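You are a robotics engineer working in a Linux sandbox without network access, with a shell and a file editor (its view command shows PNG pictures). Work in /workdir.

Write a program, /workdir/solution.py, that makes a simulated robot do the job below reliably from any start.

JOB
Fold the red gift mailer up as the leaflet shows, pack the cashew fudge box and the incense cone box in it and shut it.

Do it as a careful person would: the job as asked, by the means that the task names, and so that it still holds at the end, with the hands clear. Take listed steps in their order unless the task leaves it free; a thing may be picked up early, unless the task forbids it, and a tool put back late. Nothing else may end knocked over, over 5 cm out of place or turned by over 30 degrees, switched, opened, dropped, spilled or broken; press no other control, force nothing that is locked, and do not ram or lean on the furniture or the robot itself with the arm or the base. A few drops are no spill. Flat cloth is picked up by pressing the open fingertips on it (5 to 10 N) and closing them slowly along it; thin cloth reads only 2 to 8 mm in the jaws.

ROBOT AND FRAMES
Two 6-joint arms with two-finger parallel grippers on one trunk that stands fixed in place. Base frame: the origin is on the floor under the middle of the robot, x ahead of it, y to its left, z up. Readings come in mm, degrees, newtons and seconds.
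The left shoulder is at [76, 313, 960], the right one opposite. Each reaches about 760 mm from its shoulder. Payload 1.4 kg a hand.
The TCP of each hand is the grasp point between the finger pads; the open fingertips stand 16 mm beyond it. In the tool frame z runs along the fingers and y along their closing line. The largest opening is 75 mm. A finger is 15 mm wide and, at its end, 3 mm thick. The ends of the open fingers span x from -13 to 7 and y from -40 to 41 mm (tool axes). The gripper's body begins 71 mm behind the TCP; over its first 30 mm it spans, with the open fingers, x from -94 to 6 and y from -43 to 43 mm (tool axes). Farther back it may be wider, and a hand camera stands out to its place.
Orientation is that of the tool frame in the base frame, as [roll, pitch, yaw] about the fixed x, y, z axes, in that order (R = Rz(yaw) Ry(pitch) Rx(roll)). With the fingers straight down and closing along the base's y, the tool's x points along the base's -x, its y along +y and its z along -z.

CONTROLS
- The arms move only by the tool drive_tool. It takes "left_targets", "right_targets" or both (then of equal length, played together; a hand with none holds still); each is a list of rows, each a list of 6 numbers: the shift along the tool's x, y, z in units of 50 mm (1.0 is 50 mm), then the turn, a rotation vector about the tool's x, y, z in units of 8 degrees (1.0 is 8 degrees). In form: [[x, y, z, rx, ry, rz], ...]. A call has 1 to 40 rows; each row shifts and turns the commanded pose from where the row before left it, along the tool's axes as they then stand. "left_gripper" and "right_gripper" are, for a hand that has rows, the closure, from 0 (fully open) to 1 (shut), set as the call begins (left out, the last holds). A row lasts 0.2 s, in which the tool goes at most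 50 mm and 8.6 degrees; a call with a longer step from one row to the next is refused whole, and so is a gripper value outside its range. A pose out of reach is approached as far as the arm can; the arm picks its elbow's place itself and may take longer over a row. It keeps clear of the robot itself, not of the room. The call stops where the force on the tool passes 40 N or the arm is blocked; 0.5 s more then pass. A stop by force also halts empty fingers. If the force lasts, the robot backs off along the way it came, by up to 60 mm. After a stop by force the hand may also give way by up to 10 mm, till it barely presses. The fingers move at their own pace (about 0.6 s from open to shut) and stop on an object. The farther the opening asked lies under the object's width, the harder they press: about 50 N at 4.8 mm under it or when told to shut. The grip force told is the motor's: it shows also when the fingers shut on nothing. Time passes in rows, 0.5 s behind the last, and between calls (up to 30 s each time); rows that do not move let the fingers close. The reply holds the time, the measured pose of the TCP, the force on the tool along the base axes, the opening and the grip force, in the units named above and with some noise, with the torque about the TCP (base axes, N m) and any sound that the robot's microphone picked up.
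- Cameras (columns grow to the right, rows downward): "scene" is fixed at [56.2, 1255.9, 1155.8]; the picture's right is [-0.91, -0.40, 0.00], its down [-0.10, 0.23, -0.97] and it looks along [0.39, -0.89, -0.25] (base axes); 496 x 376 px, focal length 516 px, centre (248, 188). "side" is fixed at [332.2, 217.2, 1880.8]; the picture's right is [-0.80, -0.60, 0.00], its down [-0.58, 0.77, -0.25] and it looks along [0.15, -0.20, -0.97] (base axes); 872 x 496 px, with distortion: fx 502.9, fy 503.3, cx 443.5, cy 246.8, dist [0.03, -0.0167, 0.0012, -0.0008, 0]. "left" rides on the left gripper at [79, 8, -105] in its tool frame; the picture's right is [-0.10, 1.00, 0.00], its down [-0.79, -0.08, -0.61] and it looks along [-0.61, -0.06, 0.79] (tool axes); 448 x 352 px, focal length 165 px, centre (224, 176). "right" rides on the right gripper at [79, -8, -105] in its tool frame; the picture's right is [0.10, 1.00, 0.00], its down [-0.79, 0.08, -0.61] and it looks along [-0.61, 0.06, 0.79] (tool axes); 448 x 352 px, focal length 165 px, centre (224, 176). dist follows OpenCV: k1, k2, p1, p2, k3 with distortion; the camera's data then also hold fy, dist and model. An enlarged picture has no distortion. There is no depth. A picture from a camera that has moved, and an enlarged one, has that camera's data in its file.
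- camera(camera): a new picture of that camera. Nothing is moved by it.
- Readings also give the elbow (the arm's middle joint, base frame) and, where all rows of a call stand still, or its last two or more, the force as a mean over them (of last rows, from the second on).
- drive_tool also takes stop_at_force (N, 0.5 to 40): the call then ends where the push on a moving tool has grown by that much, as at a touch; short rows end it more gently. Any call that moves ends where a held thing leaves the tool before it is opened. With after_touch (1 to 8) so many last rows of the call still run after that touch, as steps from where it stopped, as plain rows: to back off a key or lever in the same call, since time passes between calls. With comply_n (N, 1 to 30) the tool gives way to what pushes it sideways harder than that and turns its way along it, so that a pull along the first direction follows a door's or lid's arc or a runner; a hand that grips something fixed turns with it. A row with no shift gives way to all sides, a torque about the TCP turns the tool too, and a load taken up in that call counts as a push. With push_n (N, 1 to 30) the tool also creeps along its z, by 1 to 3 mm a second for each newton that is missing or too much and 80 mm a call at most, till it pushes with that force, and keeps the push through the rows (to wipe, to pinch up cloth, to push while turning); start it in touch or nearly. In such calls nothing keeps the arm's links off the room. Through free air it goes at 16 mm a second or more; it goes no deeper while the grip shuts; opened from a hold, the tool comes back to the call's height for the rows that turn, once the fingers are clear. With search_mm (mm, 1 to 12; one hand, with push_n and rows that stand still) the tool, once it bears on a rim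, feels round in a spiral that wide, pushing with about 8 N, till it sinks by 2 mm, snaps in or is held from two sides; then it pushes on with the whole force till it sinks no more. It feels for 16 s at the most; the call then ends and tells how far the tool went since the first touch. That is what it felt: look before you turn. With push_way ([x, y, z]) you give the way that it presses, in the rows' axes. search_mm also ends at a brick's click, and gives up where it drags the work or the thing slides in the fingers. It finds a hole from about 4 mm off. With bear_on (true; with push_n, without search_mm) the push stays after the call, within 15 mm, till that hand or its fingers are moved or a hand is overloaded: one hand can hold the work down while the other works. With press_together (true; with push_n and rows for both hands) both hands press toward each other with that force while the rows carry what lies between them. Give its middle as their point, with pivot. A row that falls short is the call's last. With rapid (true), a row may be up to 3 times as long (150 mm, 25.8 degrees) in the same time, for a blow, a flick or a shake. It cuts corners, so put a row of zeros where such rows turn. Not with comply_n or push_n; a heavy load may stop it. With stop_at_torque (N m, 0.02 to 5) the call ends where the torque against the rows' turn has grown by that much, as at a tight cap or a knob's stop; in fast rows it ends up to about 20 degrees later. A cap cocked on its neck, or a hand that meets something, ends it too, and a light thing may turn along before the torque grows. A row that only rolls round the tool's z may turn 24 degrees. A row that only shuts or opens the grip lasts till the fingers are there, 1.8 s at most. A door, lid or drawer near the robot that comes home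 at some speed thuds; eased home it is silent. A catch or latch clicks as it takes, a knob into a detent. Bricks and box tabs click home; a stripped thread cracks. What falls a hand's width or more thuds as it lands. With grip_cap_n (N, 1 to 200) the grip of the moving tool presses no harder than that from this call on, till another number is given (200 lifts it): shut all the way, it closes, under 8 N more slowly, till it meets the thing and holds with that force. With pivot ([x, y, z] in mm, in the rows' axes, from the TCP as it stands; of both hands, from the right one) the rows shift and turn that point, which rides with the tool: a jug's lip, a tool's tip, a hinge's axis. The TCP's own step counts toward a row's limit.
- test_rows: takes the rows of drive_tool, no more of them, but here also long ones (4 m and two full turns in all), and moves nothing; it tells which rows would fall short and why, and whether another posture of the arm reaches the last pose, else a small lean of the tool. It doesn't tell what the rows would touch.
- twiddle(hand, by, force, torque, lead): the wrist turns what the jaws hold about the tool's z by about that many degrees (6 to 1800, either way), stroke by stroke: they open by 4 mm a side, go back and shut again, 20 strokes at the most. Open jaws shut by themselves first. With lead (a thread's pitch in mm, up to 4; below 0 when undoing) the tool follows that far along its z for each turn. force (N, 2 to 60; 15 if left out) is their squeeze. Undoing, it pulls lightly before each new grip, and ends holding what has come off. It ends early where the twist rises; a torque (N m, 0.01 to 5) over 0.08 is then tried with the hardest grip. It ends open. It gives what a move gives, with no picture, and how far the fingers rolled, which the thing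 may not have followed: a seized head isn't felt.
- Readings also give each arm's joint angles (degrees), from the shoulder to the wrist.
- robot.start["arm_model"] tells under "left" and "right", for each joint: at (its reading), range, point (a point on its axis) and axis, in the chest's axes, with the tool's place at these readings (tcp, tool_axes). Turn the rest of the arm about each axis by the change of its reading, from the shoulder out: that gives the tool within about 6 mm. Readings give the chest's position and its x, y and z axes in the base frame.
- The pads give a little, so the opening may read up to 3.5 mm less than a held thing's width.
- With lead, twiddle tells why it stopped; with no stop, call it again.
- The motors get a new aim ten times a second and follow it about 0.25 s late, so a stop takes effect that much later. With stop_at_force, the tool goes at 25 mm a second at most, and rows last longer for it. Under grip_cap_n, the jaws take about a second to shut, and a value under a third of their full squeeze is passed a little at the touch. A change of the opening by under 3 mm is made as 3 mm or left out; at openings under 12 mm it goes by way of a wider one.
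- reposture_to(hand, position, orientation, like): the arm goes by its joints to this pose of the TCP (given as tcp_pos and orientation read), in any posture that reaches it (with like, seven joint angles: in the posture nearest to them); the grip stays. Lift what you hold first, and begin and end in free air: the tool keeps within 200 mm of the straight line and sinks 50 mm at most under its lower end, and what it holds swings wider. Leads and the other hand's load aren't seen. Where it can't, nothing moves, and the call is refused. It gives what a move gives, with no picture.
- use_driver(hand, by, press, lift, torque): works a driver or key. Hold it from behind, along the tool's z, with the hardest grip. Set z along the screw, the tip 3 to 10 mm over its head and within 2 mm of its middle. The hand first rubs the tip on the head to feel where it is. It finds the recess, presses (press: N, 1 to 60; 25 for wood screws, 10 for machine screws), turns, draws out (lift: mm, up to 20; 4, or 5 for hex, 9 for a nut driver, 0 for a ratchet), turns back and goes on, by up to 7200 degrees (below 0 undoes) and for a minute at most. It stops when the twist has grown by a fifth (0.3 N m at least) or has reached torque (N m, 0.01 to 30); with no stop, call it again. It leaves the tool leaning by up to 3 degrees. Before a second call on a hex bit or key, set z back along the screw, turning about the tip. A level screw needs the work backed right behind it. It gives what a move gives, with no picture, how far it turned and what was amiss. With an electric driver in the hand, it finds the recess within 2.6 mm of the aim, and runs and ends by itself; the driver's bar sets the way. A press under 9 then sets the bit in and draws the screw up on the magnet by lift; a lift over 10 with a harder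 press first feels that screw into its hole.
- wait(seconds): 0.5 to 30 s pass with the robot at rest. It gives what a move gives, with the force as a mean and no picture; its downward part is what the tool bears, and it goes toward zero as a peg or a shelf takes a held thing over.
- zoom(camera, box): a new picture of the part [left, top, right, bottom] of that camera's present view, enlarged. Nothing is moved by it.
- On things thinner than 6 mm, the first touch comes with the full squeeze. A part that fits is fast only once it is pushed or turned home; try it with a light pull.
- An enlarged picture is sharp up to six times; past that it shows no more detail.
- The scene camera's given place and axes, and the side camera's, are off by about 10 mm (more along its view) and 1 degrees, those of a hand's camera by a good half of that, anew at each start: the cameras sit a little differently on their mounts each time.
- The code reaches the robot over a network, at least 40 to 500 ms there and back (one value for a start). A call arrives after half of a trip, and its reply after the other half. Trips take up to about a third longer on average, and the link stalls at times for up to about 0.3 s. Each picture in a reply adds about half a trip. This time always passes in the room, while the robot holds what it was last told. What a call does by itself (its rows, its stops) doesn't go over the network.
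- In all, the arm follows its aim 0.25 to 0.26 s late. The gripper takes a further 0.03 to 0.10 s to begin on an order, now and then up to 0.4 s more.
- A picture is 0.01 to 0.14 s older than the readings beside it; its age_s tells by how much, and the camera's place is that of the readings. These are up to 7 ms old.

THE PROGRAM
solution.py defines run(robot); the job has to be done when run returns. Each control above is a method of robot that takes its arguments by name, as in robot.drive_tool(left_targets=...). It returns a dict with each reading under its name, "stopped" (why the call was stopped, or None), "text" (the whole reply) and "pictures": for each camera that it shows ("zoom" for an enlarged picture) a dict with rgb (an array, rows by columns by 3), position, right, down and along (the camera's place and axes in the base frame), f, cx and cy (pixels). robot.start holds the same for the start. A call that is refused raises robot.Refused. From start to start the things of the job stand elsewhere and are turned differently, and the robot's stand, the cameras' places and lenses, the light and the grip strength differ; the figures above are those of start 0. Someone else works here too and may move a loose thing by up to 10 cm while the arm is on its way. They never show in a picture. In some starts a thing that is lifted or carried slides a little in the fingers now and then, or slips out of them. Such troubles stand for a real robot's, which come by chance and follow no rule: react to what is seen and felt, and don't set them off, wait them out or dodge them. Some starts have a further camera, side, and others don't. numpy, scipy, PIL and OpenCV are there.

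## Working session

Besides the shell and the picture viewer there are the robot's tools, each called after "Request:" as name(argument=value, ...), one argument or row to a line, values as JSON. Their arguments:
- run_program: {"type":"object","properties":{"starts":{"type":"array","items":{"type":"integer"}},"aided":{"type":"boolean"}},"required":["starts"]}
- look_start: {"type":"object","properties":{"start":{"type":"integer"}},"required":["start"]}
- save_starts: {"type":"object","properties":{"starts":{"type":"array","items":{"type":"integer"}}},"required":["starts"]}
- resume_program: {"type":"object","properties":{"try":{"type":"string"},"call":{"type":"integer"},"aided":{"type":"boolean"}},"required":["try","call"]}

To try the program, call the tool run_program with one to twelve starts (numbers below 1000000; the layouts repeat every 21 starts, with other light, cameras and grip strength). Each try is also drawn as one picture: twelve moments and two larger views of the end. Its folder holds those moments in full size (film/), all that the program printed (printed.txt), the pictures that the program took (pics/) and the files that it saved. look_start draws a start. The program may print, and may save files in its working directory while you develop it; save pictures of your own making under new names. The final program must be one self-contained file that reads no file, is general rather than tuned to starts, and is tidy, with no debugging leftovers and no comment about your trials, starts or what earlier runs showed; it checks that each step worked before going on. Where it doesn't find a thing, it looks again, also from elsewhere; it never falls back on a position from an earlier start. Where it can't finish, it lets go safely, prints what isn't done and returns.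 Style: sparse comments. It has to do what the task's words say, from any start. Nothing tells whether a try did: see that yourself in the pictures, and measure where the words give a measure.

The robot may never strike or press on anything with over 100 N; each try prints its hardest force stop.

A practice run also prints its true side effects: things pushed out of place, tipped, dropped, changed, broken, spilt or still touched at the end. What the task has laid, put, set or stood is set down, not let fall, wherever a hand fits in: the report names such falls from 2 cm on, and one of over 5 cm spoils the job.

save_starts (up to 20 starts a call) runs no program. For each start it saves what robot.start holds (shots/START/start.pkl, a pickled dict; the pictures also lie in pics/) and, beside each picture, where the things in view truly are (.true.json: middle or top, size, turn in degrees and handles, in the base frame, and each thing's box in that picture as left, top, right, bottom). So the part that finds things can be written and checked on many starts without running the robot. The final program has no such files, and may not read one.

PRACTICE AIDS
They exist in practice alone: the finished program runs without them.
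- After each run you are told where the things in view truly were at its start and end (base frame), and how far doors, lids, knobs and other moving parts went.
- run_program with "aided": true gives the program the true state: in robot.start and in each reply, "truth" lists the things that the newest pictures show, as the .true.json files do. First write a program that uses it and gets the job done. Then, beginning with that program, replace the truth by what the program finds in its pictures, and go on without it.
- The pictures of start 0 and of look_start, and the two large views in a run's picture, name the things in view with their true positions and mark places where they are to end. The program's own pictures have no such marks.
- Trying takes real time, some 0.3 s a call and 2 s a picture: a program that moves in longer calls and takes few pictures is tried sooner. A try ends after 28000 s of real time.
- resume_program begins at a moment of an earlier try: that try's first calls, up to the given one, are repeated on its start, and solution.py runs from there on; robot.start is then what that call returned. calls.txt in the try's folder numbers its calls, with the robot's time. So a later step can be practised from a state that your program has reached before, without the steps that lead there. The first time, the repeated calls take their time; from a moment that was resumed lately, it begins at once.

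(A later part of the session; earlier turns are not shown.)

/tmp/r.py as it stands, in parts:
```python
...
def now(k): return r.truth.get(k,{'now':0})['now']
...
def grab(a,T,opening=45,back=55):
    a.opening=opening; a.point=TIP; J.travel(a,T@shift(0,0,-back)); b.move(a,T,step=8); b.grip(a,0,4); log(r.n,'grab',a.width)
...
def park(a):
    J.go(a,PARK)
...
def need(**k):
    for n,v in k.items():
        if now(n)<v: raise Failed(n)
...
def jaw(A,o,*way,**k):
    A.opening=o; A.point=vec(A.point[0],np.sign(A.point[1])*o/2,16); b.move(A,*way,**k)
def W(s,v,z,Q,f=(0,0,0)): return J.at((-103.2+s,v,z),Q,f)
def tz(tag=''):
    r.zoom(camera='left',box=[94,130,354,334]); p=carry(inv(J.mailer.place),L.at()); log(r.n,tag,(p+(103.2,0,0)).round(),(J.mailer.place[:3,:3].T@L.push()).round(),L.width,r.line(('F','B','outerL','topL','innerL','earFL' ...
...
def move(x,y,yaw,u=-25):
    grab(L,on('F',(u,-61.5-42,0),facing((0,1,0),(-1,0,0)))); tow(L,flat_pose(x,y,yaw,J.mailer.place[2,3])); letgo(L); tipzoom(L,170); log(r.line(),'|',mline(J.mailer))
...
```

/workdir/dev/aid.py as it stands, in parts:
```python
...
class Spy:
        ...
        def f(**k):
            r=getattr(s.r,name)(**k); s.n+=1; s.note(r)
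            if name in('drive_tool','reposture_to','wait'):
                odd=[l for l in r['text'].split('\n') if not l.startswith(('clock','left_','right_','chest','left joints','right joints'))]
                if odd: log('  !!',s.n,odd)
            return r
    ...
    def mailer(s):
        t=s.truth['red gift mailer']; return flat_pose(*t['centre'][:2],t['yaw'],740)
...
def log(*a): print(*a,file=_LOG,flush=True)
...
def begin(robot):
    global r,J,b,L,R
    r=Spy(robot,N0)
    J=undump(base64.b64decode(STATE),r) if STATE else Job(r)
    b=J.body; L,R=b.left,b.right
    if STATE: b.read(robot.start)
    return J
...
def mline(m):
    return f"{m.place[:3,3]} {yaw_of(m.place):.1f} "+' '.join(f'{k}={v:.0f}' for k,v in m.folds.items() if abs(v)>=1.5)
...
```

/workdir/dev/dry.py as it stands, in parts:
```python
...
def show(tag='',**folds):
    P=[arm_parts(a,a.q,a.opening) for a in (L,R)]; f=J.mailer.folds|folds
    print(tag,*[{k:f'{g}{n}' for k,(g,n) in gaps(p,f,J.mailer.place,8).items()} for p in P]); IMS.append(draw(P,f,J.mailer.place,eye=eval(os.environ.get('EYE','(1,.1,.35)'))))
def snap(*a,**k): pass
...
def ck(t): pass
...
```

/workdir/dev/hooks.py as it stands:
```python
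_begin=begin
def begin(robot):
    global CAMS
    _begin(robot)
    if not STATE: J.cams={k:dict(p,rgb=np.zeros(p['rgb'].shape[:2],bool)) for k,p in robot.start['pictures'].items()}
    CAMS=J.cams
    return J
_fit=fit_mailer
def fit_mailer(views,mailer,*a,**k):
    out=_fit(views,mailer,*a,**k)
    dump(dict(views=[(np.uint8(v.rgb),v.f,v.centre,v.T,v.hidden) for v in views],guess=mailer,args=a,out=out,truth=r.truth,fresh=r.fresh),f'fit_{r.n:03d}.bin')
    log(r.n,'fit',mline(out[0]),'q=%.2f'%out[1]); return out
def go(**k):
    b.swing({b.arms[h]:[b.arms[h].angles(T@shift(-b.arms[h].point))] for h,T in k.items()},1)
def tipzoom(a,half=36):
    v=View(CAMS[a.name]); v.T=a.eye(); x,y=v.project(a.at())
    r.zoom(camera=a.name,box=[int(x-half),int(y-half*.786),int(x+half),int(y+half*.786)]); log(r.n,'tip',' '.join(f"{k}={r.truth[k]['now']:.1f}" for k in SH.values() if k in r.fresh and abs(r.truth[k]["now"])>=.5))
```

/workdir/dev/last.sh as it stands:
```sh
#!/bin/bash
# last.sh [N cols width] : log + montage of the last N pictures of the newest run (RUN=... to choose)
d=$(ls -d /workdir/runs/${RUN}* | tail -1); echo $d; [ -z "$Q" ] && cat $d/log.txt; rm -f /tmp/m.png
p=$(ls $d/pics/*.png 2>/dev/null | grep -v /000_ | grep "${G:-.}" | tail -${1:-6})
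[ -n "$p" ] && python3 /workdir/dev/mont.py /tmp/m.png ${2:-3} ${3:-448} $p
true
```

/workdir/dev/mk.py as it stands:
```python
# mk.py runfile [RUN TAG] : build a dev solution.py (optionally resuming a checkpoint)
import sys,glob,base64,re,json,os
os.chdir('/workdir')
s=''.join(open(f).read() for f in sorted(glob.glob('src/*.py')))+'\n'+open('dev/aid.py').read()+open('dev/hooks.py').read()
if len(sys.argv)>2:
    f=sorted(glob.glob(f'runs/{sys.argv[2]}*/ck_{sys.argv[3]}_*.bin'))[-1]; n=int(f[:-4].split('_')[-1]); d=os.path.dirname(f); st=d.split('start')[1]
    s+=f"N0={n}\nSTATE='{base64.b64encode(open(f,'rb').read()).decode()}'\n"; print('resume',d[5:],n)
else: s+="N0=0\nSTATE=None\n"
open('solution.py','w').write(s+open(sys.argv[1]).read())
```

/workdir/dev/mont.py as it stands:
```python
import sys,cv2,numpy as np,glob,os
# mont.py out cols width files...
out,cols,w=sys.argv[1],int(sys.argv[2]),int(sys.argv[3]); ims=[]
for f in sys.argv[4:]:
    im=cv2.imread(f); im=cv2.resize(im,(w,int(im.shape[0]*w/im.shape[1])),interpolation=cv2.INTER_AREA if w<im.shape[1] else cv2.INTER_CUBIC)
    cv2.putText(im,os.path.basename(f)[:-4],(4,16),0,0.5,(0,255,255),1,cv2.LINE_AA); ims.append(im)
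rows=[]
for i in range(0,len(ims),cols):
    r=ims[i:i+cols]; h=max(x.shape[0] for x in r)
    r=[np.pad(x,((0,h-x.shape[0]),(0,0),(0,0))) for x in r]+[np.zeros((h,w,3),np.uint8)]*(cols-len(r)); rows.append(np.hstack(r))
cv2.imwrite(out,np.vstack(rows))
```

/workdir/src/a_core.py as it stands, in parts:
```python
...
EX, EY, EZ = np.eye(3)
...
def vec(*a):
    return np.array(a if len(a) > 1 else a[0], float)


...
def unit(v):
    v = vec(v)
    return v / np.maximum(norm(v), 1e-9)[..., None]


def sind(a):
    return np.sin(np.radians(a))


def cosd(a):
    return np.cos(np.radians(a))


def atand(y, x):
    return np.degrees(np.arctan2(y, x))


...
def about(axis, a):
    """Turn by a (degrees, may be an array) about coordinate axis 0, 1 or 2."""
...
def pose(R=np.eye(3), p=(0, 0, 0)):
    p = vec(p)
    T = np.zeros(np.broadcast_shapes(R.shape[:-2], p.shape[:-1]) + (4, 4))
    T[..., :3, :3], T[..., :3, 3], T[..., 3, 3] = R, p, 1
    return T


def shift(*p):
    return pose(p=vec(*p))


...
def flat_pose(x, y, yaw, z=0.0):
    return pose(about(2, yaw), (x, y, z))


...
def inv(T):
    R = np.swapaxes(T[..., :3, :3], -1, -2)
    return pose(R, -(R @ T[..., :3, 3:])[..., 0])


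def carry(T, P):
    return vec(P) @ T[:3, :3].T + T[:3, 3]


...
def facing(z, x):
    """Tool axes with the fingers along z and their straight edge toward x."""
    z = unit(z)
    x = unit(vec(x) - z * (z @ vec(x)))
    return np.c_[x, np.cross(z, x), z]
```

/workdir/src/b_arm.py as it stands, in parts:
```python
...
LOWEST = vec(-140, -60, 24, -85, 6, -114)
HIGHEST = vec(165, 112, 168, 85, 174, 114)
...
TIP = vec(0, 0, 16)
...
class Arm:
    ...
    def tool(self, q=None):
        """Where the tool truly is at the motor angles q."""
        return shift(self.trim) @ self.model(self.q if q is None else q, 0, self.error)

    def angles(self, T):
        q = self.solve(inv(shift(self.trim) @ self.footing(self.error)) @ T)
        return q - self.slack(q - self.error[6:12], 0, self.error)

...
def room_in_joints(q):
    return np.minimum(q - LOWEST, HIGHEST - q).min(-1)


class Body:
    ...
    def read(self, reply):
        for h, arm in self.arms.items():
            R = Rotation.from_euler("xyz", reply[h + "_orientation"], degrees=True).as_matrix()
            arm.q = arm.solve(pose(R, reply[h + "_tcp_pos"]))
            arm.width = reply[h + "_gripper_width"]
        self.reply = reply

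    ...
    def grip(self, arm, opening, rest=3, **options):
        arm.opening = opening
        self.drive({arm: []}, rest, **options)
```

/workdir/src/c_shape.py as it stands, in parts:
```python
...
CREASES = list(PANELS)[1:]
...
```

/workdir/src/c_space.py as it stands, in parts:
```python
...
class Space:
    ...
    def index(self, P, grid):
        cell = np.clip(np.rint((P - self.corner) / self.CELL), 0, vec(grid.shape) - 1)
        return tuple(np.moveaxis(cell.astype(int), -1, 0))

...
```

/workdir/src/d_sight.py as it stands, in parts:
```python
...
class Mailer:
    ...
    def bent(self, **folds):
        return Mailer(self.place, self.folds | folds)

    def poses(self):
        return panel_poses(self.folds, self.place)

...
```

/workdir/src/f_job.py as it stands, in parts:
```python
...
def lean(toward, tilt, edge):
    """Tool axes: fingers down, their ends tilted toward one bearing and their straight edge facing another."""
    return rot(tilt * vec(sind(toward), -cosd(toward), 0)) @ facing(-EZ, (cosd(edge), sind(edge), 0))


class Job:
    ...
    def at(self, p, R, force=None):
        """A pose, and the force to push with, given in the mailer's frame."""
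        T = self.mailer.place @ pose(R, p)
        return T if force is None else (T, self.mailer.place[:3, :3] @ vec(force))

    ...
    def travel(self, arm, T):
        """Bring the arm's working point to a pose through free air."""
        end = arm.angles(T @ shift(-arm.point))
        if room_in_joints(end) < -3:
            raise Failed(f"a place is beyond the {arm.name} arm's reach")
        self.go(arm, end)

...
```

```bash
cd /workdir && cat dev/aid.py dev/geo.py; G=zoom dev/last.sh 9 3 400
```

```text
import pickle, time
np.set_printoptions(precision=1, suppress=True, linewidth=220)
SH={'front wall':'F','back wall':'B','lid':'lid','tuck flap':'tuck','left lid wing':'wingL','right lid wing':'wingR','left front ear':'earFL','right front ear':'earFR','left back ear':'earBL','right back ear':'earBR','left outer wall':'outerL','right outer wall':'outerR','left wall top':'topL','right wall top':'topR','left inner wall':'innerL','right inner wall':'innerR'}
class Spy:
    def __init__(s,robot,n=0): s.r=robot; s.start=robot.start; s.Refused=robot.Refused; s.n=n; s.truth={}; s.fresh=set(); s.note(robot.start); s.t0=time.time()
    def note(s,r):
        s.fresh=set()
        for t in r.get('truth') or []:
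            k=SH.get(t['name'][16:],t['name']); s.truth[k]=t; s.fresh.add(k)
    def __getattr__(s,name):
        def f(**k):
            r=getattr(s.r,name)(**k); s.n+=1; s.note(r)
            if name in('drive_tool','reposture_to','wait'):
                odd=[l for l in r['text'].split('\n') if not l.startswith(('clock','left_','right_','chest','left joints','right joints'))]
                if odd: log('  !!',s.n,odd)
            return r
        return f
    def mailer(s):
        t=s.truth['red gift mailer']; return flat_pose(*t['centre'][:2],t['yaw'],740)
    def line(s,keys=None):
        if 'red gift mailer' not in s.truth: return ''
        t=s.truth['red gift mailer']
        return f"M{[int(x) for x in t['centre']]} {t['yaw']:.0f} t{t['tilt']} "+' '.join(f"{k}={s.truth[k]['now']:.0f}"+('' if k in s.fresh else '?') for k in SH.values() if k in s.truth and (k in keys if keys else abs(s.truth[k]['now'])>=1))
_LOG=open('log.txt','w')
def log(*a): print(*a,file=_LOG,flush=True)
def zoom_at(robot,c,name,P,half):
    d=vec(P)-c['position']; z=d@c['along']
    x=c['cx']+c['f']*(d@c['right'])/z; y=c['cy']+c['f']*(d@c['down'])/z; H,W=c['rgb'].shape[:2]
    b=min(half*c['f']/z,H/2); a=b*W/H
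    x=np.clip(x,a,W-a); y=np.clip(y,b,H-b)
    return robot.zoom(camera=name,box=[int(x-a),int(y-b),int(x+a),int(y+b)])
import io, base64, zlib
class _Pk(pickle.Pickler):
    def persistent_id(s,o):
        if isinstance(o,Spy): return '@robot'
        if isinstance(o,type) and o.__module__==Failed.__module__ and globals().get(o.__name__) is o: return o.__name__
class _Un(pickle.Unpickler):
    def persistent_load(s,n): return s.robot if n=='@robot' else globals()[n]
def dump(o,name):
    f=io.BytesIO(); _Pk(f).dump(o); open(name,'wb').write(zlib.compress(f.getvalue(),1))
def undump(data,robot=None):
    u=_Un(io.BytesIO(zlib.decompress(data))); u.robot=robot; return u.load()
def ck(tag):
    dump(J,f'ck_{tag}_{r.n}.bin'); log('== ck',tag,r.n,f'{time.time()-r.t0:.0f}s')
def begin(robot):
    global r,J,b,L,R
    r=Spy(robot,N0)
    J=undump(base64.b64decode(STATE),r) if STATE else Job(r)
    b=J.body; L,R=b.left,b.right
    if STATE: b.read(robot.start)
    return J
def sh(a,tag=''):
    M=J.mailer.place
    log(r.n,tag,a.name[0],carry(inv(M),carry(a.tool(a.goal),a.point)),carry(inv(M),a.at()),'F',M[:3,:3].T@a.push(),'w',a.width)
def snap(u=0,v=0,h=40,half=170,cam='scene'):
    zoom_at(r,CAMS[cam],cam,carry(J.mailer.place,(u,v,h)),half); log(r.n,'snap',' '.join(f"{k}={r.truth[k]['now']:.0f}" for k in SH.values() if k in r.fresh and abs(r.truth[k]["now"])>=.5))
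def mline(m):
    return f"{m.place[:3,3]} {yaw_of(m.place):.1f} "+' '.join(f'{k}={v:.0f}' for k,v in m.folds.items() if abs(v)>=1.5)
def show(*a,**k): pass
def dbg(*a): pass
from scipy.spatial import ConvexHull
import pickle
np.set_printoptions(precision=1, suppress=True, linewidth=220)
def arms():
    st=pickle.load(open('/workdir/shots/0/start.pkl','rb'))
    class X: start=st
    return list(Body(X).arms.values())
def _dots():
    D={}
    for k,(_,_,_,o) in PANELS.items():
        e=np.concatenate([np.linspace(a,b,int(norm(b-a)/2)+2)[:-1] for a,b in zip(o,np.roll(o,-1,0))])
        g=[(x,y,0) for x in np.arange(o[:,0].min()+2,o[:,0].max(),4) for y in np.arange(o[:,1].min()+2,o[:,1].max(),4) if cv2.pointPolygonTest(np.float32(o[:,:2]),(x,y),False)>0]
        D[k]=np.r_[e,vec(g)]
    return D
DOTS=_dots()
PN=['f0','f1','f2','f3']*2+['plate','lump','stalk','cam','motor','j5','link4','j4','fore','upper']
def gaps(parts,folds,M,lim=25):
    """{panel:(gap,part)} under lim, and table"""
    Ps=panel_poses(folds,M); out={}
    W={k:carry(Ps[k],d) for k,d in DOTS.items()}
    for n,p in zip(PN,parts):
        t=p[:,2].min()-M[2,3]
        if t<out.get('table',(lim,))[0]: out['table']=(round(t),n)
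        lo,hi=p.min(0)-lim,p.max(0)+lim; E=None
        for k,w in W.items():
            w=w[((w>lo)&(w<hi)).all(1)]
            if not len(w): continue
            if E is None: E=np.unique(ConvexHull(p).equations.round(4),axis=0)
            g=(w@E[:,:3].T+E[:,3]).max(1).min()-1.5
            if g<out.get(k,(lim,))[0]: out[k]=(round(g),n)
    return out
_DIRS=unit(np.random.default_rng(0).normal(size=(1500,3)))
def apart(A,B):
    a=np.array([(p@_DIRS.T).min(0) for p in A]); b=np.array([(p@_DIRS.T).max(0) for p in B])
    g=(a[:,None]-b[None]).max(2); i,j=np.unravel_index(g.argmin(),g.shape); return round(g.min()),PN[i],PN[j]
def draw(partsets,folds,M,eye=(1,.6,.8),size=400,span=620,centre=None):
    R=facing(-vec(eye),np.cross(-vec(eye),(0,0,1)) if abs(eye[2])<50 else (0,-1,0)); c=M[:3,3]+(0,0,90) if centre is None else centre
    im=np.full((size,size,3),235,'u1'); zb=np.full((size,size),1e9); yy,xx=np.mgrid[:size,:size]
    def face(p,col):
        d=(p-c)@R*size/span; d[:,:2]+=size/2; n=unit(np.cross(d,np.roll(d,-1,0)).sum(0))
        if abs(n[2])<.02: n[2]=.02
        m=np.zeros((size,size),'u1'); cv2.fillPoly(m,[np.int32(d[:,:2]*8)],1,shift=3)
        if len(p)>3: cv2.polylines(m,[np.int32(d[:,:2]*8)],True,2,shift=3)
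        I=np.nonzero(m); z=np.clip(d[0,2]-((xx[I]-d[0,0])*n[0]+(yy[I]-d[0,1])*n[1])/n[2],d[:,2].min(),d[:,2].max()); ok=z<zb[I]; I=(I[0][ok],I[1][ok])
        zb[I]=z[ok]; im[I]=vec(col)*(.45+.55*abs(n@unit((.4,.5,.8))))*np.where(m[I]==2,.4,1)[:,None]
    Ps=panel_poses(folds,M)
    for k,v in PANELS.items(): face(carry(Ps[k],v[3]),(70,70,240))
    for parts,col in zip(partsets,((220,160,90),(110,200,110))):
        for p in parts:
            for s in ConvexHull(p).simplices: face(p[s],col)
    return im
def sheet(ims,cols=4,f='/tmp/m.png'):
    ims=ims+[0*ims[0]]*(-len(ims)%cols); cv2.imwrite(f,np.vstack([np.hstack(ims[i:i+cols]) for i in range(0,len(ims),cols)]))
from scipy.spatial import cKDTree
def leans(toward,tilt,edge):
    G=np.array(np.meshgrid(toward,tilt,edge,indexing='ij')).reshape(3,-1).T
    return G,np.array([lean(*g) for g in G])
def rate(arm,T,opening,dots,others=(),skip=0,table=740):
    """per tool pose: joint room, card gap, arm gap, beam gap, table gap. skip: ignore finger balls with radius<=skip"""
    q=arm.angles(T); P,rad=arm_balls(arm,q,opening); k=rad>skip
    card=(cKDTree(dots).query(P[...,k,:],distance_upper_bound=90)[0].clip(0,90)-rad[k]-1.5).min(-1)
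    gap=np.full(card.shape,99.)
    for O,ro in others:
        for o,r_ in zip(O,ro): gap=np.minimum(gap,(norm(P-o)-rad-r_).min(-1))
    return np.stack([room_in_joints(q),card,gap,(norm(P-np.clip(P,*BEAM))-rad).min(-1),(P[...,2]-rad-table)[...,rad>8].min(-1)],-1)
def top(G,S,need=(12,15,35,25,15),n=5):
    sc=(S-need).min(-1)
    for i in np.argsort(-sc)[:n]: print(G[i],S[i].round(),'score %.0f'%sc[i])
/workdir/runs/050_start28
earFR lack 0.2246059788729209
169 arc 132.5/46.1 x-2 (-0.3,0.4)
170 tip F=67.2 B=60.1 earFL=69.6 earFR=137.4 earBL=66.5 earBR=-1.2 outerL=41.2 topL=1.3 innerL=1.4
earBR lack 5.57412101514258
174 arc 134.0/53.4 x-17 (0.5,0.6)
175 tip F=66.9 B=55.4 earFL=69.6 earFR=69.9 earBL=66.4 earBR=133.3 outerL=41.1 topL=1.3
180 tip F=66.9 B=48.4 earFL=69.6 earFR=69.9 earBL=66.4 earBR=67.5 outerL=41.1 topL=1.3 innerL=1.4
== ck ears 180 70s
183 grab 2.6
187 tip F=65.8 B=50.8 earFL=69.6 earFR=69.9 earBL=66.4 earBR=67.4 outerL=40.7 topL=1.3 innerL=1.3
M[371, 305, 741] -93 t0 F=66 B=51 tuck=-1? earFL=70 earFR=70 earBL=66 earBR=67 outerL=41 topL=1 innerL=1 | [372.  305.  740.3] -93.0 F=67 B=48 earFL=70 earBL=66 outerL=41 earFR=70 earBR=68
198 tip F=65.8 B=50.8 earFL=69.6 earFR=69.9 earBL=66.4 earBR=67.4 outerL=40.7 outerR=7.6 topL=1.3 topR=6.8 innerL=1.3 innerR=6.3
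198 -0.7/127.3(4,-1.9) 6.1/126.7(5,-1.5) 5.8/126.4(5,1.1) 6.0/126.3(6,-1.1) 5.3/127.3(6,-0.4) 10.2/119.4(2,1.8)
199 91.1/116.9(-1,-0.4)
200 tip F=65.8 B=50.8 earFL=69.6 earFR=88.3 earBL=66.4 earBR=87.8 outerL=40.7 outerR=87.4 topL=1.3 topR=6.2 innerL=1.3 innerR=5.5
204 tip F=65.8 B=50.9 earFL=69.6 earFR=69.9 earBL=66.3 earBR=67.5 outerL=40.7 outerR=40.9 topL=1.3 innerL=1.3
M[371, 305, 741] -93 t0 F=66 B=51 tuck=-1? earFL=70 earFR=70 earBL=66 earBR=68 outerL=41 outerR=41 topL=1 topR=1? innerL=1 innerR=1?
== ck outers 204 147s
207 grab 2.6
211 tip F=65.1 B=54.3 earFL=69.5 earFR=69.6 earBL=66.3 earBR=67.1 outerL=39.9 outerR=39.0 topL=1.2 topR=1.1 innerL=1.3 innerR=1.2
M[391, 185, 741] -88 t0 F=65 B=54 tuck=-1? earFL=70 earFR=70 earBL=66 earBR=67 outerL=40 outerR=39 topL=1 topR=1 innerL=1 innerR=1 | [390.  180.  740.3] -88.0 F=66 B=51 earFL=70 earBL=66 outerL=41 earFR=70 earBR=68 outerR=41
213 tip F=65.1 B=54.3 lid=-1.5 tuck=-1.2 earFL=69.5 earFR=69.6 earBL=66.3 earBR=67.1 outerL=39.9 topL=1.2 innerL=1.3
== ck P3 213 180s
215 fit [402.4 187.  740.3] -87.7 F=62 B=55 lid=-2 earFL=69 earBL=69 outerL=36 earFR=69 earBR=70 outerR=37 q=0.58
M[391, 185, 741] -88 t0 F=65 B=54 lid=-2 tuck=-1 earFL=70 earFR=70 earBL=66 earBR=67 outerL=40 outerR=39? topL=1 topR=1? innerL=1 innerR=1?
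216 snap F=65 B=54 lid=-2 tuck=-1 earFL=70 earFR=70 earBL=66 earBR=67 outerL=40 topL=1 innerL=1
```

View /tmp/m.png

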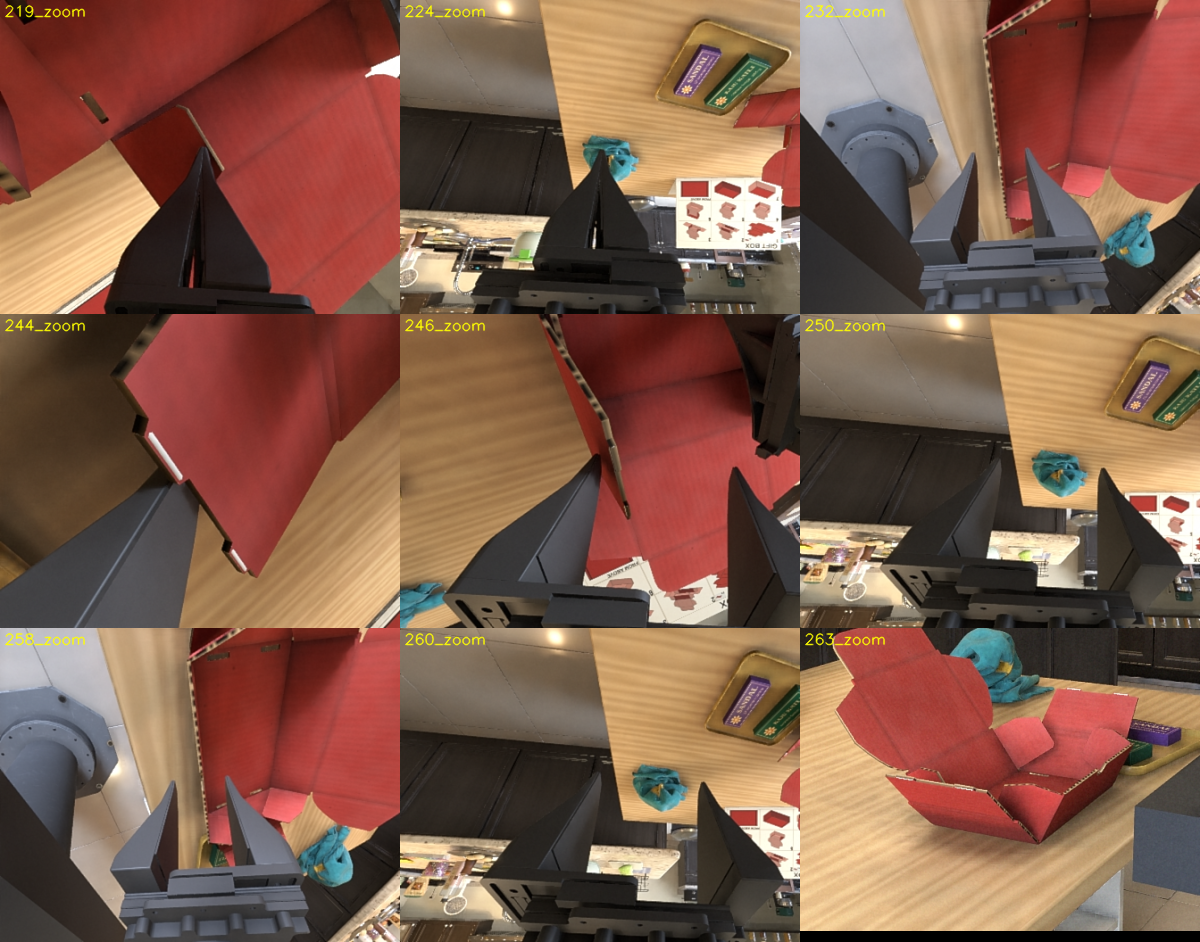

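```bash
cd /workdir; tail -22 runs/044*/log.txt | cut -c1-220; echo; cat runs/045*/log.txt | cut -c1-200 | tail -30
```

```text
146 tip F=67.7 B=60.3 earFL=69.6 earFR=-0.9 earBL=132.0 earBR=-1.3 outerR=0.5
149 snap F=68 B=60 earFL=70 earFR=-1 earBL=66 earBR=-1 outerR=0
== ck ears 149 46s
158 tip F=67.7 B=60.1 earFL=69.6 earFR=-0.8 earBL=66.5 earBR=-1.2 outerL=7.0 topL=5.5 innerL=5.0
158 -0.6/131.2(5,0.1) 6.2/131.3(5,0.6) 6.7/131.8(5,-3.8) 6.2/131.4(5,1.2) 5.8/132.2(5,2.3) 7.5/124.3(3,1.7)
160 snap F=68 B=60 earFL=70 earFR=-1 earBL=66 earBR=-1 outerL=50 topL=7 innerL=6
== ck o50 160 76s
162 snap F=67 B=60 earFL=89 earFR=-1 earBL=89 earBR=-1 outerL=89 topL=6 innerL=5
== ck o90 162 81s
163  l [-77.2  -0.  106.3] [-70.2  -1.4 106.4] F [ 1.2 -0.  -2.9] w 75.1
164 snap F=67 B=60 earFL=111 earFR=-1 earBL=107 earBR=-1 outerL=98 topL=17 innerL=14
165 tip F=66.5 B=60.1 earFL=110.6 earFR=-0.8 earBL=107.2 earBR=-1.2 outerL=98.4 topL=17.4 innerL=13.3
166  l [-60.4  -0.   89.5] [-56.2  -2.   90. ] F [-0.3  1.2 -6.2] w 74.7
167 snap F=66 B=60 earFL=114 earFR=-1 earBL=111 earBR=-1 outerL=99 topL=38 innerL=20
168 tip F=65.6 B=60.1 earFL=114.4 earFR=-0.8 earBL=110.9 earBR=-1.2 outerL=98.6 topL=37.7 innerL=20.0
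169  l [-54.2  -0.   66.5] [-56.6  -1.8  74.5] F [ -2.1   4.4 -12.9] w 74.7
170 snap F=66 B=60 earFL=111 earFR=-1 earBL=108 earBR=-1 outerL=98 topL=23 innerL=61
171 tip F=65.6 B=60.0 earFL=110.8 earFR=-0.8 earBL=108.0 earBR=-1.2 outerL=98.4 topL=23.2 innerL=60.9
172  l [-60.4  -0.   43.5] [-58.8  -3.   66.9] F [ -6.5  13.5 -28.1] w 74.4
173 snap F=64 B=61 earFL=111 earFR=-1 earBL=109 earBR=-1 outerL=99 topL=15 innerL=74
174 tip F=64.3 B=61.2 earFL=111.4 earFR=-0.8 earBL=108.9 earBR=-1.2 outerL=99.4 topL=15.4 innerL=74.1
  !! 175 ['stops so far: 1, the hardest at 43 N', 'stopped in row 5 (left hand): the force on the tool passed its limit at 43 N (the readings are from after the stop); the commanded pose is now the measured one']

163  l [-53.2 -28.   78. ] [-58.7 -13.5  84.6] F [ 1.2 -1.3 -6.9] w 75.1
164 snap F=64 B=60 earFL=117 earFR=-1 earBL=114 earBR=-1 outerL=100 topL=36 innerL=22
== ck p80 164 6s
165  l [-56.2 -28.   75. ] [-56.6 -27.7  79. ] F [-0.4  3.1 -7.7] w 75.1
166 snap F=63 B=60 earFL=114 earFR=-1 earBL=113 earBR=-1 outerL=100 topL=35 innerL=31
169  l [-56.2 -26.   73. ] [-58.7 -33.6  69.4] F [-0.5  5.8 -7.4] w 42.5
170 snap F=80 B=60 earFL=151 earFR=-1 earBL=110 earBR=-1 outerL=98 topL=29 innerL=56
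173  r [115.   61.8 134.9] [131.4  71.3 130.4] F [-1.3 -2.9  1.5] w 0.0
174 snap F=80 lid=4 wingR=15 earFL=92 earBL=90 earBR=-1 outerL=90 topL=37 innerL=54
== ck up 174 38s
175  l [-54.6 -24.   55.1] [-57.2 -26.1  54.3] F [ 0.5  1.6 -3.6] w 43.7
176 snap F=79 B=91 lid=3 wingR=9 earFL=92 earBL=90 earBR=-1 outerL=90 topL=43 innerL=66
177  l [-58.8 -22.   45. ] [-63.2 -23.7  43.6] F [-0.2  1.5 -3.7] w 43.7
178 snap F=79 B=91 lid=3 wingR=7 earFL=93 earBL=90 earBR=-1 outerL=90 topL=45 innerL=73
179  l [-68.2 -20.   33.8] [-74.9 -21.4  34.5] F [-1.4  2.5 -6.4] w 43.7
180 snap F=78 B=90 lid=2 wingR=5 earFL=93 earBL=90 earBR=-1 outerL=90 topL=45 innerL=82
181 tip F=77.6 B=90.4 lid=2.4 wingR=5.0 earFL=92.8 earBL=89.6 earBR=-1.2 outerL=90.1 topL=45.2 innerL=82.3
== ck p140 181 48s
```

```bash
cd /workdir && cat >> dev/y1.py <<'EOF'
def QA(roll,pitch,yaw=0): return about(0,roll)@about(1,-pitch)@lean(0,0,yaw)
def liftB(A,s,ang=87,N=9,a=50):
    T=lambda m:m.poses()['tuck']@pose(facing((-s*sind(a),-cosd(a),0),(s,-1,0)),(s*58,272,0))
    grab(A,T(J.mailer),60,65); B0=J.mailer.folds['B']; J.mailer.folds['B']=ang
    b.move(A,*[T(J.mailer.bent(B=x)) for x in np.linspace(B0,ang,5)[1:]],(T(J.mailer),-N*EZ),step=12)
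def servo(A,way,most,tries=3,tol=2):
    way=J.mailer.place[:3,:3]@unit(way)
    for i in range(tries):
        T=A.tool(A.goal)@shift(A.point); e=(T[:3,3]-A.at())@way; log('servo',round(e,1),A.force@way)
        if e<tol or A.force@way>most: return
        b.move(A,(T,A.force+way*min(.2*e,2.5)))
def roll1():
    L.opening=75; L.point=vec(0,-39,16); v=-29
    J.travel(L,W(-160,v,120,QA(8,40))[0]); show('pre')
    b.move(L,W(-140,v,62,QA(8,40)),W(-97,v,56,QA(8,40)),W(-74,v,80,QA(8,35),(.3,0,.3)),W(-42,v,100,QA(8,30),(.6,0,0)),W(-11,v,106,QA(8,25),(1,0,-.5)),step=9); show('90',outerL=90); tz('o90')
    b.move(L,W(9,v,104,QA(10,22),(2.2,0,-2.5)),W(22,v,97,QA(14,20),(2.8,0,-4.5)),W(30,v,87,QA(18,18),(1.5,0,-4.5)),step=5); tz('p60'); servo(L,(.5,0,-1),9); tz('p60'); ck('p60')
def roll2():
    v=-29; p=carry(inv(J.mailer.place),L.at()); s,z=p[0]+103.2,p[2]; f=J.mailer.place[:3,:3].T@L.force; ro=min(atand(z-53,36),45); o=np.hypot(z-53,36)-1.5; log(s,z,ro,o)
    b.move(L,W(s,v,z,QA(ro,18),f),turn=4); tz('rolled')
    jaw(L,(75+o)/2,W(s,v,z,QA(ro,18),f+(0,1,0)),rest=1); jaw(L,o,W(s,v,z,QA(ro,18),f+(0,2,0)),rest=2); tz('F'); show('F',outerL=90,F=88,topL=45,innerL=20); snap(-60,0,50,120); ck('Fup')
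    b.move(L,W(38,v,68,QA(ro-10,10),(0,2,-4.5)),W(38,v,55,QA(ro-10,5),(-.5,2,-5)),step=4); tz('p110'); ck('p110')
def roll3():
    v=-27; f=(-.5,0,-5)
    jaw(L,60,W(38,v,55,QA(25,3),f),rest=1); jaw(L,75,W(38,v,55,QA(20,0),f),rest=1); tz('open')
    b.move(L,*[W(38,v,56,QA(20-y/15,0,y),f) for y in (-30,-60,-90)],turn=5); tz('yawed'); show('yawed',outerL=90,F=88,topL=90,innerL=20); ck('yawed')
def squeeze():
    v=-24; Q=QA(26,0,-90)
    for ph in (125,145,162):
        s=8+35*sind(ph); jaw(L,s+3,W(s,v,68+35*cosd(ph),Q,(0,0,-4.5*sind(ph))),rest=1,step=5); tz(ph)
    jaw(L,0,W(3.5,v,32,Q,(0,0,-2)),rest=4); tz('shut'); show('shut',outerL=90,F=88,topL=90,innerL=90); snap(-60,0,50,120); ck('shut')
EOF
cat dev/y1.py > /tmp/r.py; cat >> /tmp/r.py <<'EOF'
def run(robot):
    begin(robot); P=J.at; J.mailer.place=flat_pose(393.5,186.3,-88,740.3); J.mailer.folds|=dict(F=65,B=54,lid=-1.5,tuck=-1,outerL=40,outerR=39)
    liftB(R,1); show('B'); snap(0,0,80,200); ck('Bup')
    roll1(); roll2(); need(F=80); roll3(); squeeze()
EOF
python3 dev/mk.py /tmp/r.py 050 P3; EYE='(-.4,1,.5)' python3 dev/dry.py -v
```

```text
resume 050_start28 213Traceback (most recent call last):
  File "/workdir/dev/dry.py", line 45, in <module>
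    try: run(Fake()); print('dry ok')
         ~~~^^^^^^^^
  File "solution", line 1175, in run
  File "solution", line 1146, in liftB
  File "solution", line 1049, in grab
  File "solution", line 923, in travel
Failed: a place is beyond the right arm's reach
```

```bash
cd /workdir && cat dev/y1.py > /tmp/r2.py; cat >> /tmp/r2.py <<'EOF'
def run(robot):
    begin(robot); P=J.at; J.mailer.place=flat_pose(393.5,186.3,-88,740.3); J.mailer.folds|=dict(F=65,B=54,lid=-1.5,tuck=-1,outerL=40,outerR=39)
    for pl in ((393,186,-88),(393,186,-110),(393,80,-88),(393,80,-115)):
      J.mailer.place=flat_pose(*pl,740.3); print(pl)
      for a in (50,75,90,110):
        for sg in (1,-1):
            T=lambda m:m.poses()['tuck']@pose(facing((-sind(a),-cosd(a),0),sg*vec(cosd(a),-sind(a),0)),(58,272,0))
            print(a,sg,*[R.angles(T(J.mailer.bent(B=B))@shift(0,0,-16)).round() for B in (54,87)])
EOF
python3 dev/mk.py /tmp/r2.py 050 P3; python3 dev/dry.py
```

```text
resume 050_start28 213
(393, 186, -88)
50 1 [  28.   78. -155.   91.   32.  -47.] [ 37.  67.  10.  69.  49. -40.]
50 -1 [ 25.  82. -91.  92.  32. 128.] [ 32.  48.  63.  42.  47. 134.]
75 1 [ 26.  83. -34.  35.  19.  -0.] [ 33.  43.  79.  -2.  33. -19.]
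75 -1 [ 26.  83.  27.  21.  19. 180.] [ 31.  47.  91. -18.  31. 159.]
90 1 [ 25.  92.  11. -15.  24.  39.] [ 31.  46.  92. -49.  30.   6.]
90 -1 [  27.   78.   59.  -47.   26. -141.] [  32.   58.   94.  -63.   30. -174.]
110 1 [ 26.  86.  45. -66.  41.  60.] [ 31.  64.  88. -97.  37.  36.]
110 -1 [  31.   89.   56.  -77.   45. -123.] [  35.   79.   78.  -99.   40. -147.]
(393, 186, -110)
50 1 [ 24.  76. -16.  66.  35. -14.] [ 40.  33.  76.  26.  65. -16.]
50 -1 [ 22.  58.  58.  41.  34. 163.] [ 37.  26. 102.   8.  62. 161.]
75 1 [ 22.  53.  78. -19.  35.  22.] [ 37.  26. 110. -28.  57.  -4.]
75 -1 [  25.   52.   98.  -40.   37. -157.] [ 36.  35. 121. -47.  57. 176.]
90 1 [ 23.  54.  93. -56.  44.  39.] [ 36.  32. 120. -62.  57.   6.]
90 -1 [  28.   60.  102.  -72.   48. -141.] [  37.   48.  120.  -78.   58. -174.]
110 1 [ 26.  62.  99. -89.  61.  50.] [  37.   50.  119. -102.   62.   18.]
110 -1 [  33.   73.   96.  -96.   68. -133.] [  40.   68.  106. -107.   65. -163.]
(393, 80, -88)
50 1 [  20.   78. -128.  105.   33.  -63.] [ 27.  43.  56.  59.  45. -53.]
50 -1 [ 16.  82. -72. 107.  34. 111.] [ 21.  39.  77.  47.  43. 119.]
75 1 [ 16.  81. -29.  65.  14. -29.] [ 21.  33.  91.   8.  24. -33.]
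75 -1 [ 15.  79.  30.  54.  13. 147.] [ 19.  40. 101.  -4.  22. 142.]
90 1 [ 15.  71.  55. -35.  14.  38.] [ 19.  39. 107. -55.  18.   5.]
90 -1 [  17.   70.   78.  -56.   15. -142.] [  20.   52.  109.  -70.   18. -175.]
110 1 [ 16.  78.  65. -84.  31.  69.] [  19.   61.   99. -118.   28.   51.]
110 -1 [  21.   82.   75.  -95.   36. -116.] [  23.   76.   91. -120.   31. -135.]
(393, 80, -115)
50 1 [ 12.  64.  34.  67.  33. -25.] [ 29.  17.  99.  22.  61. -21.]
50 -1 [ 10.  47.  79.  44.  32. 150.] [ 25.  13. 121.   7.  58. 155.]
75 1 [ 10.  41.  98. -22.  29.  16.] [ 25.  12. 128. -31.  51.  -7.]
75 -1 [  11.   43.  116.  -44.   30. -163.] [ 23.  25. 139. -53.  49. 172.]
90 1 [ 10.  45. 111. -66.  36.  38.] [ 24.  22. 138. -70.  49.   6.]
90 -1 [  15.   54.  121.  -84.   40. -142.] [  25.   43.  139.  -91.   50. -174.]
110 1 [  13.   57.  116. -103.   53.   53.] [  24.   45.  137. -117.   55.   22.]
110 -1 [  21.   69.  115. -112.   61. -130.] [  28.   65.  125. -124.   59. -160.]
dry ok
```

```bash
cd /workdir && python3 - <<'EOF'
s=open('dev/y1.py').read()
i=s.index('def liftB'); j=s.index('def servo')
s=s[:i]+'''def liftB(A,s,ang=87,N=9,a=70):
    B0=J.mailer.folds['B']; A.opening=60; A.point=TIP
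    def T(B,u=55):
        T=J.mailer.bent(B=B).poses()['tuck']@pose(facing((-s*sind(a),-cosd(a),0),(s,-1,0)),(s*u,266,0)); T[:3,:3]=about(2,-s*max(75-B,0))@T[:3,:3]; return T
    J.travel(A,T(B0,125)); b.move(A,T(B0),step=8); J.mailer.folds['B']=ang
    b.move(A,*[T(x) for x in np.linspace(B0,ang,5)[1:]]); b.grip(A,0,4); log('grab',A.width); b.move(A,(T(ang),-N*EZ))
'''+s[j:]
open('dev/y1.py','w').write(s)
EOF
cat dev/y1.py > /tmp/r.py; cat >> /tmp/r.py <<'EOF'
def run(robot):
    begin(robot); P=J.at; J.mailer.place=flat_pose(393.5,186.3,-88,740.3); J.mailer.folds|=dict(F=65,B=54,lid=-1.5,tuck=-1,outerL=40,outerR=39)
    liftB(R,1); show('B'); snap(0,0,80,200); ck('Bup')
    roll1(); roll2(); need(F=80); roll3(); squeeze()
EOF
python3 dev/mk.py /tmp/r.py 050 P3; EYE='(-.4,1,.5)' python3 dev/dry.py -v
```

```text
resume 050_start28 213
go:931<travel:924<liftB:1148<run:1177 room 14 r4 | arms 164 f0 BEAM | table 107 cam
liftB:1148<run:1177 room 3 r3 | arms 164 f0 BEAM | table 107 cam
liftB:1149<run:1177 room 4 r3 | arms 164 f0 BEAM | table 111 cam
liftB:1149<run:1177 room 30 r5 | arms 164 f0 BEAM | table 146 cam
B {} {'tuck': '-2f0'}
go:931<travel:924<roll1:1158<run:1178 room 11 l4 | arms 122 f2 BEAM | table 92 f2
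pre {} {'tuck': '-2f0'}
roll1:1159<run:1178 room 13 l4 | arms 88 f3 BEAM | table 29 f2
90 {'innerL': '3f0'} {'tuck': '-2f0'}
roll1:1160<run:1178 room 18 l3 | arms 79 f3 BEAM | table 84 f2
roll2:1163<run:1178 room -4 l3 | arms 32 motor BEAM | table 41 f2
jaw:1117<roll2:1164<run:1178 room -3 l3 | arms 40 motor BEAM | table 51 f2
jaw:1117<roll2:1164<run:1178 room -1 l3 | arms 47 motor BEAM | table 60 f2
F {'innerL': '2f0', 'F': '-1f0', 'earFL': '4f0', 'outerL': '5f0'} {'tuck': '-2f0'}
roll2:1165<run:1178 room -1 l3 | arms 50 motor BEAM | table 54 f2
jaw:1117<roll3:1168<run:1178 room 5 l3 | arms 66 motor BEAM | table 55 f2
jaw:1117<roll3:1168<run:1178 room 12 l3 | arms 82 f3 BEAM | table 65 f2
roll3:1169<run:1178 room 13 l3 | arms 31 cam BEAM | table 65 f2
yawed {'innerL': '-1f0'} {'tuck': '-2f0'}
jaw:1117<squeeze:1173<run:1178 room 26 l3 | arms 42 cam BEAM | table 83 f2
jaw:1117<squeeze:1173<run:1178 room 25 l3 | arms 46 cam BEAM | table 75 f2
jaw:1117<squeeze:1173<run:1178 room 25 l3 | arms 46 cam BEAM | table 70 f2
jaw:1117<squeeze:1174<run:1178 room 24 l3 | arms 47 cam BEAM | table 68 f2
shut {'earFL': '-4f1', 'outerL': '-5f1', 'topL': '-5f1', 'innerL': '-5f1'} {'tuck': '-2f0'}
dry ok
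```

```bash
cd /workdir && cat >> dev/y1.py <<'EOF'
def fix():
    snap(0,0,80,220)
    if 'red gift mailer' in r.fresh:
        J.mailer.place=shift(2.5,1.3,.3)@r.mailer()
        for k in CREASES:
            if k in r.fresh: J.mailer.folds[k]=now(k)
    log(mline(J.mailer))
EOF
cat dev/y1.py > /tmp/r.py; cat >> /tmp/r.py <<'EOF'
def run(robot):
    begin(robot); P=J.at; J.mailer.place=flat_pose(393.5,186.3,-88,740.3); J.mailer.folds|=dict(F=65,B=54,lid=-1.5,tuck=-1,outerL=40,outerR=39)
    move(415,165,-108); park(L); fix(); ck('P4')
    liftB(R,1); show('B'); fix(); ck('Bup')
    roll1(); roll2(); need(F=80); roll3(); squeeze()
EOF
python3 dev/mk.py /tmp/r.py 050 P3; EYE='(-.4,1,.5)' python3 dev/dry.py -v | cut -c1-100
```

```text
resume 050_start28 213
go:931<travel:924<grab:1049<run:1184 room 17 l4 | arms 46 plate BEAM | table 113 f2
grab:1049<run:1184 room 16 l3 | arms 46 plate BEAM | table 64 f2
tow:1054<run:1184 room 15 l3 | arms 56 motor BEAM | table 73 f2
letgo:1051<run:1184 room 14 l3 | arms 55 plate BEAM | table 75 f2
go:931<park:1056<run:1184 room 13 l4 | arms 70 plate BEAM | table 123 f2
go:931<travel:924<liftB:1148<run:1185 room 18 r4 | arms 163 f0 BEAM | table 107 cam
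liftB:1148<run:1185 room 41 r5 | arms 163 f0 BEAM | table 107 cam
liftB:1149<run:1185 room 39 r5 | arms 163 f0 BEAM | table 111 cam
liftB:1149<run:1185 room 47 r5 | arms 163 f0 BEAM | table 146 cam
B {} {'tuck': '-2f0'}Traceback (most recent call last):
  File "/workdir/dev/dry.py", line 45, in <module>
    try: run(Fake()); print('dry ok')
         ~~~^^^^^^^^
  File "solution", line 1186, in run
  File "solution", line 1158, in roll1
  File "solution", line 923, in travel
Failed: a place is beyond the left arm's reach
```

```bash
cd /workdir && cat dev/y1.py > /tmp/r2.py; cat >> /tmp/r2.py <<'EOF'
def run(robot):
    begin(robot); P=J.at; v=-29
    S=[(-140,62,QA(8,40),75),(-97,56,QA(8,35),75),(-11,106,QA(8,25),75),(30,87,QA(18,18),75),(32,82,QA(38,18),75),(32,82,QA(38,18),44),(38,55,QA(20,0),75),(38,55,QA(26,0,-90),75),(4,32,QA(26,0,-90),8)]
    for yaw in (-75,-90,-105,-120):
     for x in (380,420,460):
      out=[]
      for y in (40,100,160,220):
        J.mailer.place=flat_pose(x,y,yaw,740.3)
        q=vec([L.angles(W(s,v,z,Q)[0]@shift(0,o/2,-16)) for s,z,Q,o in S]); m=np.minimum(q-LOWEST,HIGHEST-q); i,j=np.unravel_index(m.argmin(),m.shape)
        def T(B,u=55,s=1,a=70):
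            T=J.mailer.bent(B=B).poses()['tuck']@pose(facing((-s*sind(a),-cosd(a),0),(s,-1,0)),(s*u,266,0)); T[:3,:3]=about(2,-s*max(75-B,0))@T[:3,:3]; return T
        out.append('%4.0f(p%d j%d) R%4.0f |'%(m.min(),i,j+1,min(room_in_joints(R.angles(T(B)@shift(0,0,-16))) for B in (54,87))))
      print(yaw,x,*out)
EOF
python3 dev/mk.py /tmp/r2.py 050 P3; python3 dev/dry.py
```

```text
resume 050_start28 213
-75 380  -36(p6 j6) R -21 |  -25(p6 j6) R -28 |  -14(p4 j3) R -43 |  -11(p4 j3) R -64 |
-75 420  -29(p6 j6) R -55 |  -19(p6 j6) R -61 |   -6(p6 j6) R -75 |   -3(p4 j3) R -96 |
-75 460  -24(p6 j6) R -92 |  -15(p6 j6) R -96 |   -3(p6 j6) R-109 |    5(p4 j3) R-130 |
-90 380  -11(p6 j6) R  21 |   -4(p4 j3) R  26 |   -3(p4 j3) R  31 |    4(p4 j3) R  16 |
-90 420   -6(p6 j6) R  20 |    5(p4 j3) R  22 |    5(p4 j3) R   1 |   11(p4 j3) R -28 |
-90 460   -2(p6 j6) R -18 |    8(p6 j6) R -25 |   15(p4 j3) R -38 |   10(p0 j4) R -58 |
-105 380    8(p4 j3) R  32 |    8(p4 j3) R  38 |    8(p0 j4) R  45 |   -5(p0 j4) R  50 |
-105 420   17(p6 j6) R  31 |   14(p0 j4) R  37 |    2(p0 j4) R  43 |  -23(p0 j4) R  44 |
-105 460   18(p0 j4) R  30 |    7(p0 j4) R  36 |  -11(p0 j4) R  37 |  -34(p0 j3) R  22 |
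-120 380    5(p0 j4) R  33 |   -7(p0 j4) R  39 |  -25(p0 j4) R  45 |  -45(p0 j3) R  48 |
-120 420  -12(p0 j4) R  42 |  -24(p0 j3) R  47 |  -46(p0 j3) R  50 |  -73(p0 j3) R  53 |
-120 460  -38(p0 j3) R  43 |  -55(p0 j3) R  50 |  -77(p0 j3) R  56 | -104(p0 j3) R  59 |
dry ok
```

```bash
cd /workdir && sed -i 's/J.travel(L,W(-160,v,120,QA(8,40))\[0\])/J.travel(L,W(-150,v,115,QA(14,25))[0])/; s/W(-140,v,62,QA(8,40)),W(-97,v,56,QA(8,40))/W(-135,v,62,QA(14,33)),W(-97,v,56,QA(14,35))/' dev/y1.py && cat dev/y1.py > /tmp/r.py; cat >> /tmp/r.py <<'EOF'
def run(robot):
    begin(robot); P=J.at; J.mailer.place=flat_pose(393.5,186.3,-88,740.3); J.mailer.folds|=dict(F=65,B=54,lid=-1.5,tuck=-1,outerL=40,outerR=39)
    move(403,160,-100); park(L); fix(); ck('P4')
    liftB(R,1); show('B'); fix(); ck('Bup')
    roll1(); roll2(); need(F=80); roll3(); squeeze()
EOF
python3 dev/mk.py /tmp/r.py 050 P3; EYE='(-.4,1,.5)' python3 dev/dry.py | cut -c1-100
```

```text
resume 050_start28 213
B {} {'tuck': '-2f0'}
pre {} {'tuck': '-2f0'}
90 {'innerL': '3f0'} {'tuck': '-2f0'}
F {'innerL': '2f0', 'F': '-1f0', 'earFL': '4f0', 'outerL': '5f0'} {'tuck': '-2f0'}
yawed {'innerL': '-1f0'} {'tuck': '-2f0'}
shut {'earFL': '-4f1', 'outerL': '-5f1', 'topL': '-5f1', 'innerL': '-5f1'} {'tuck': '-2f0'}
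dry ok
```

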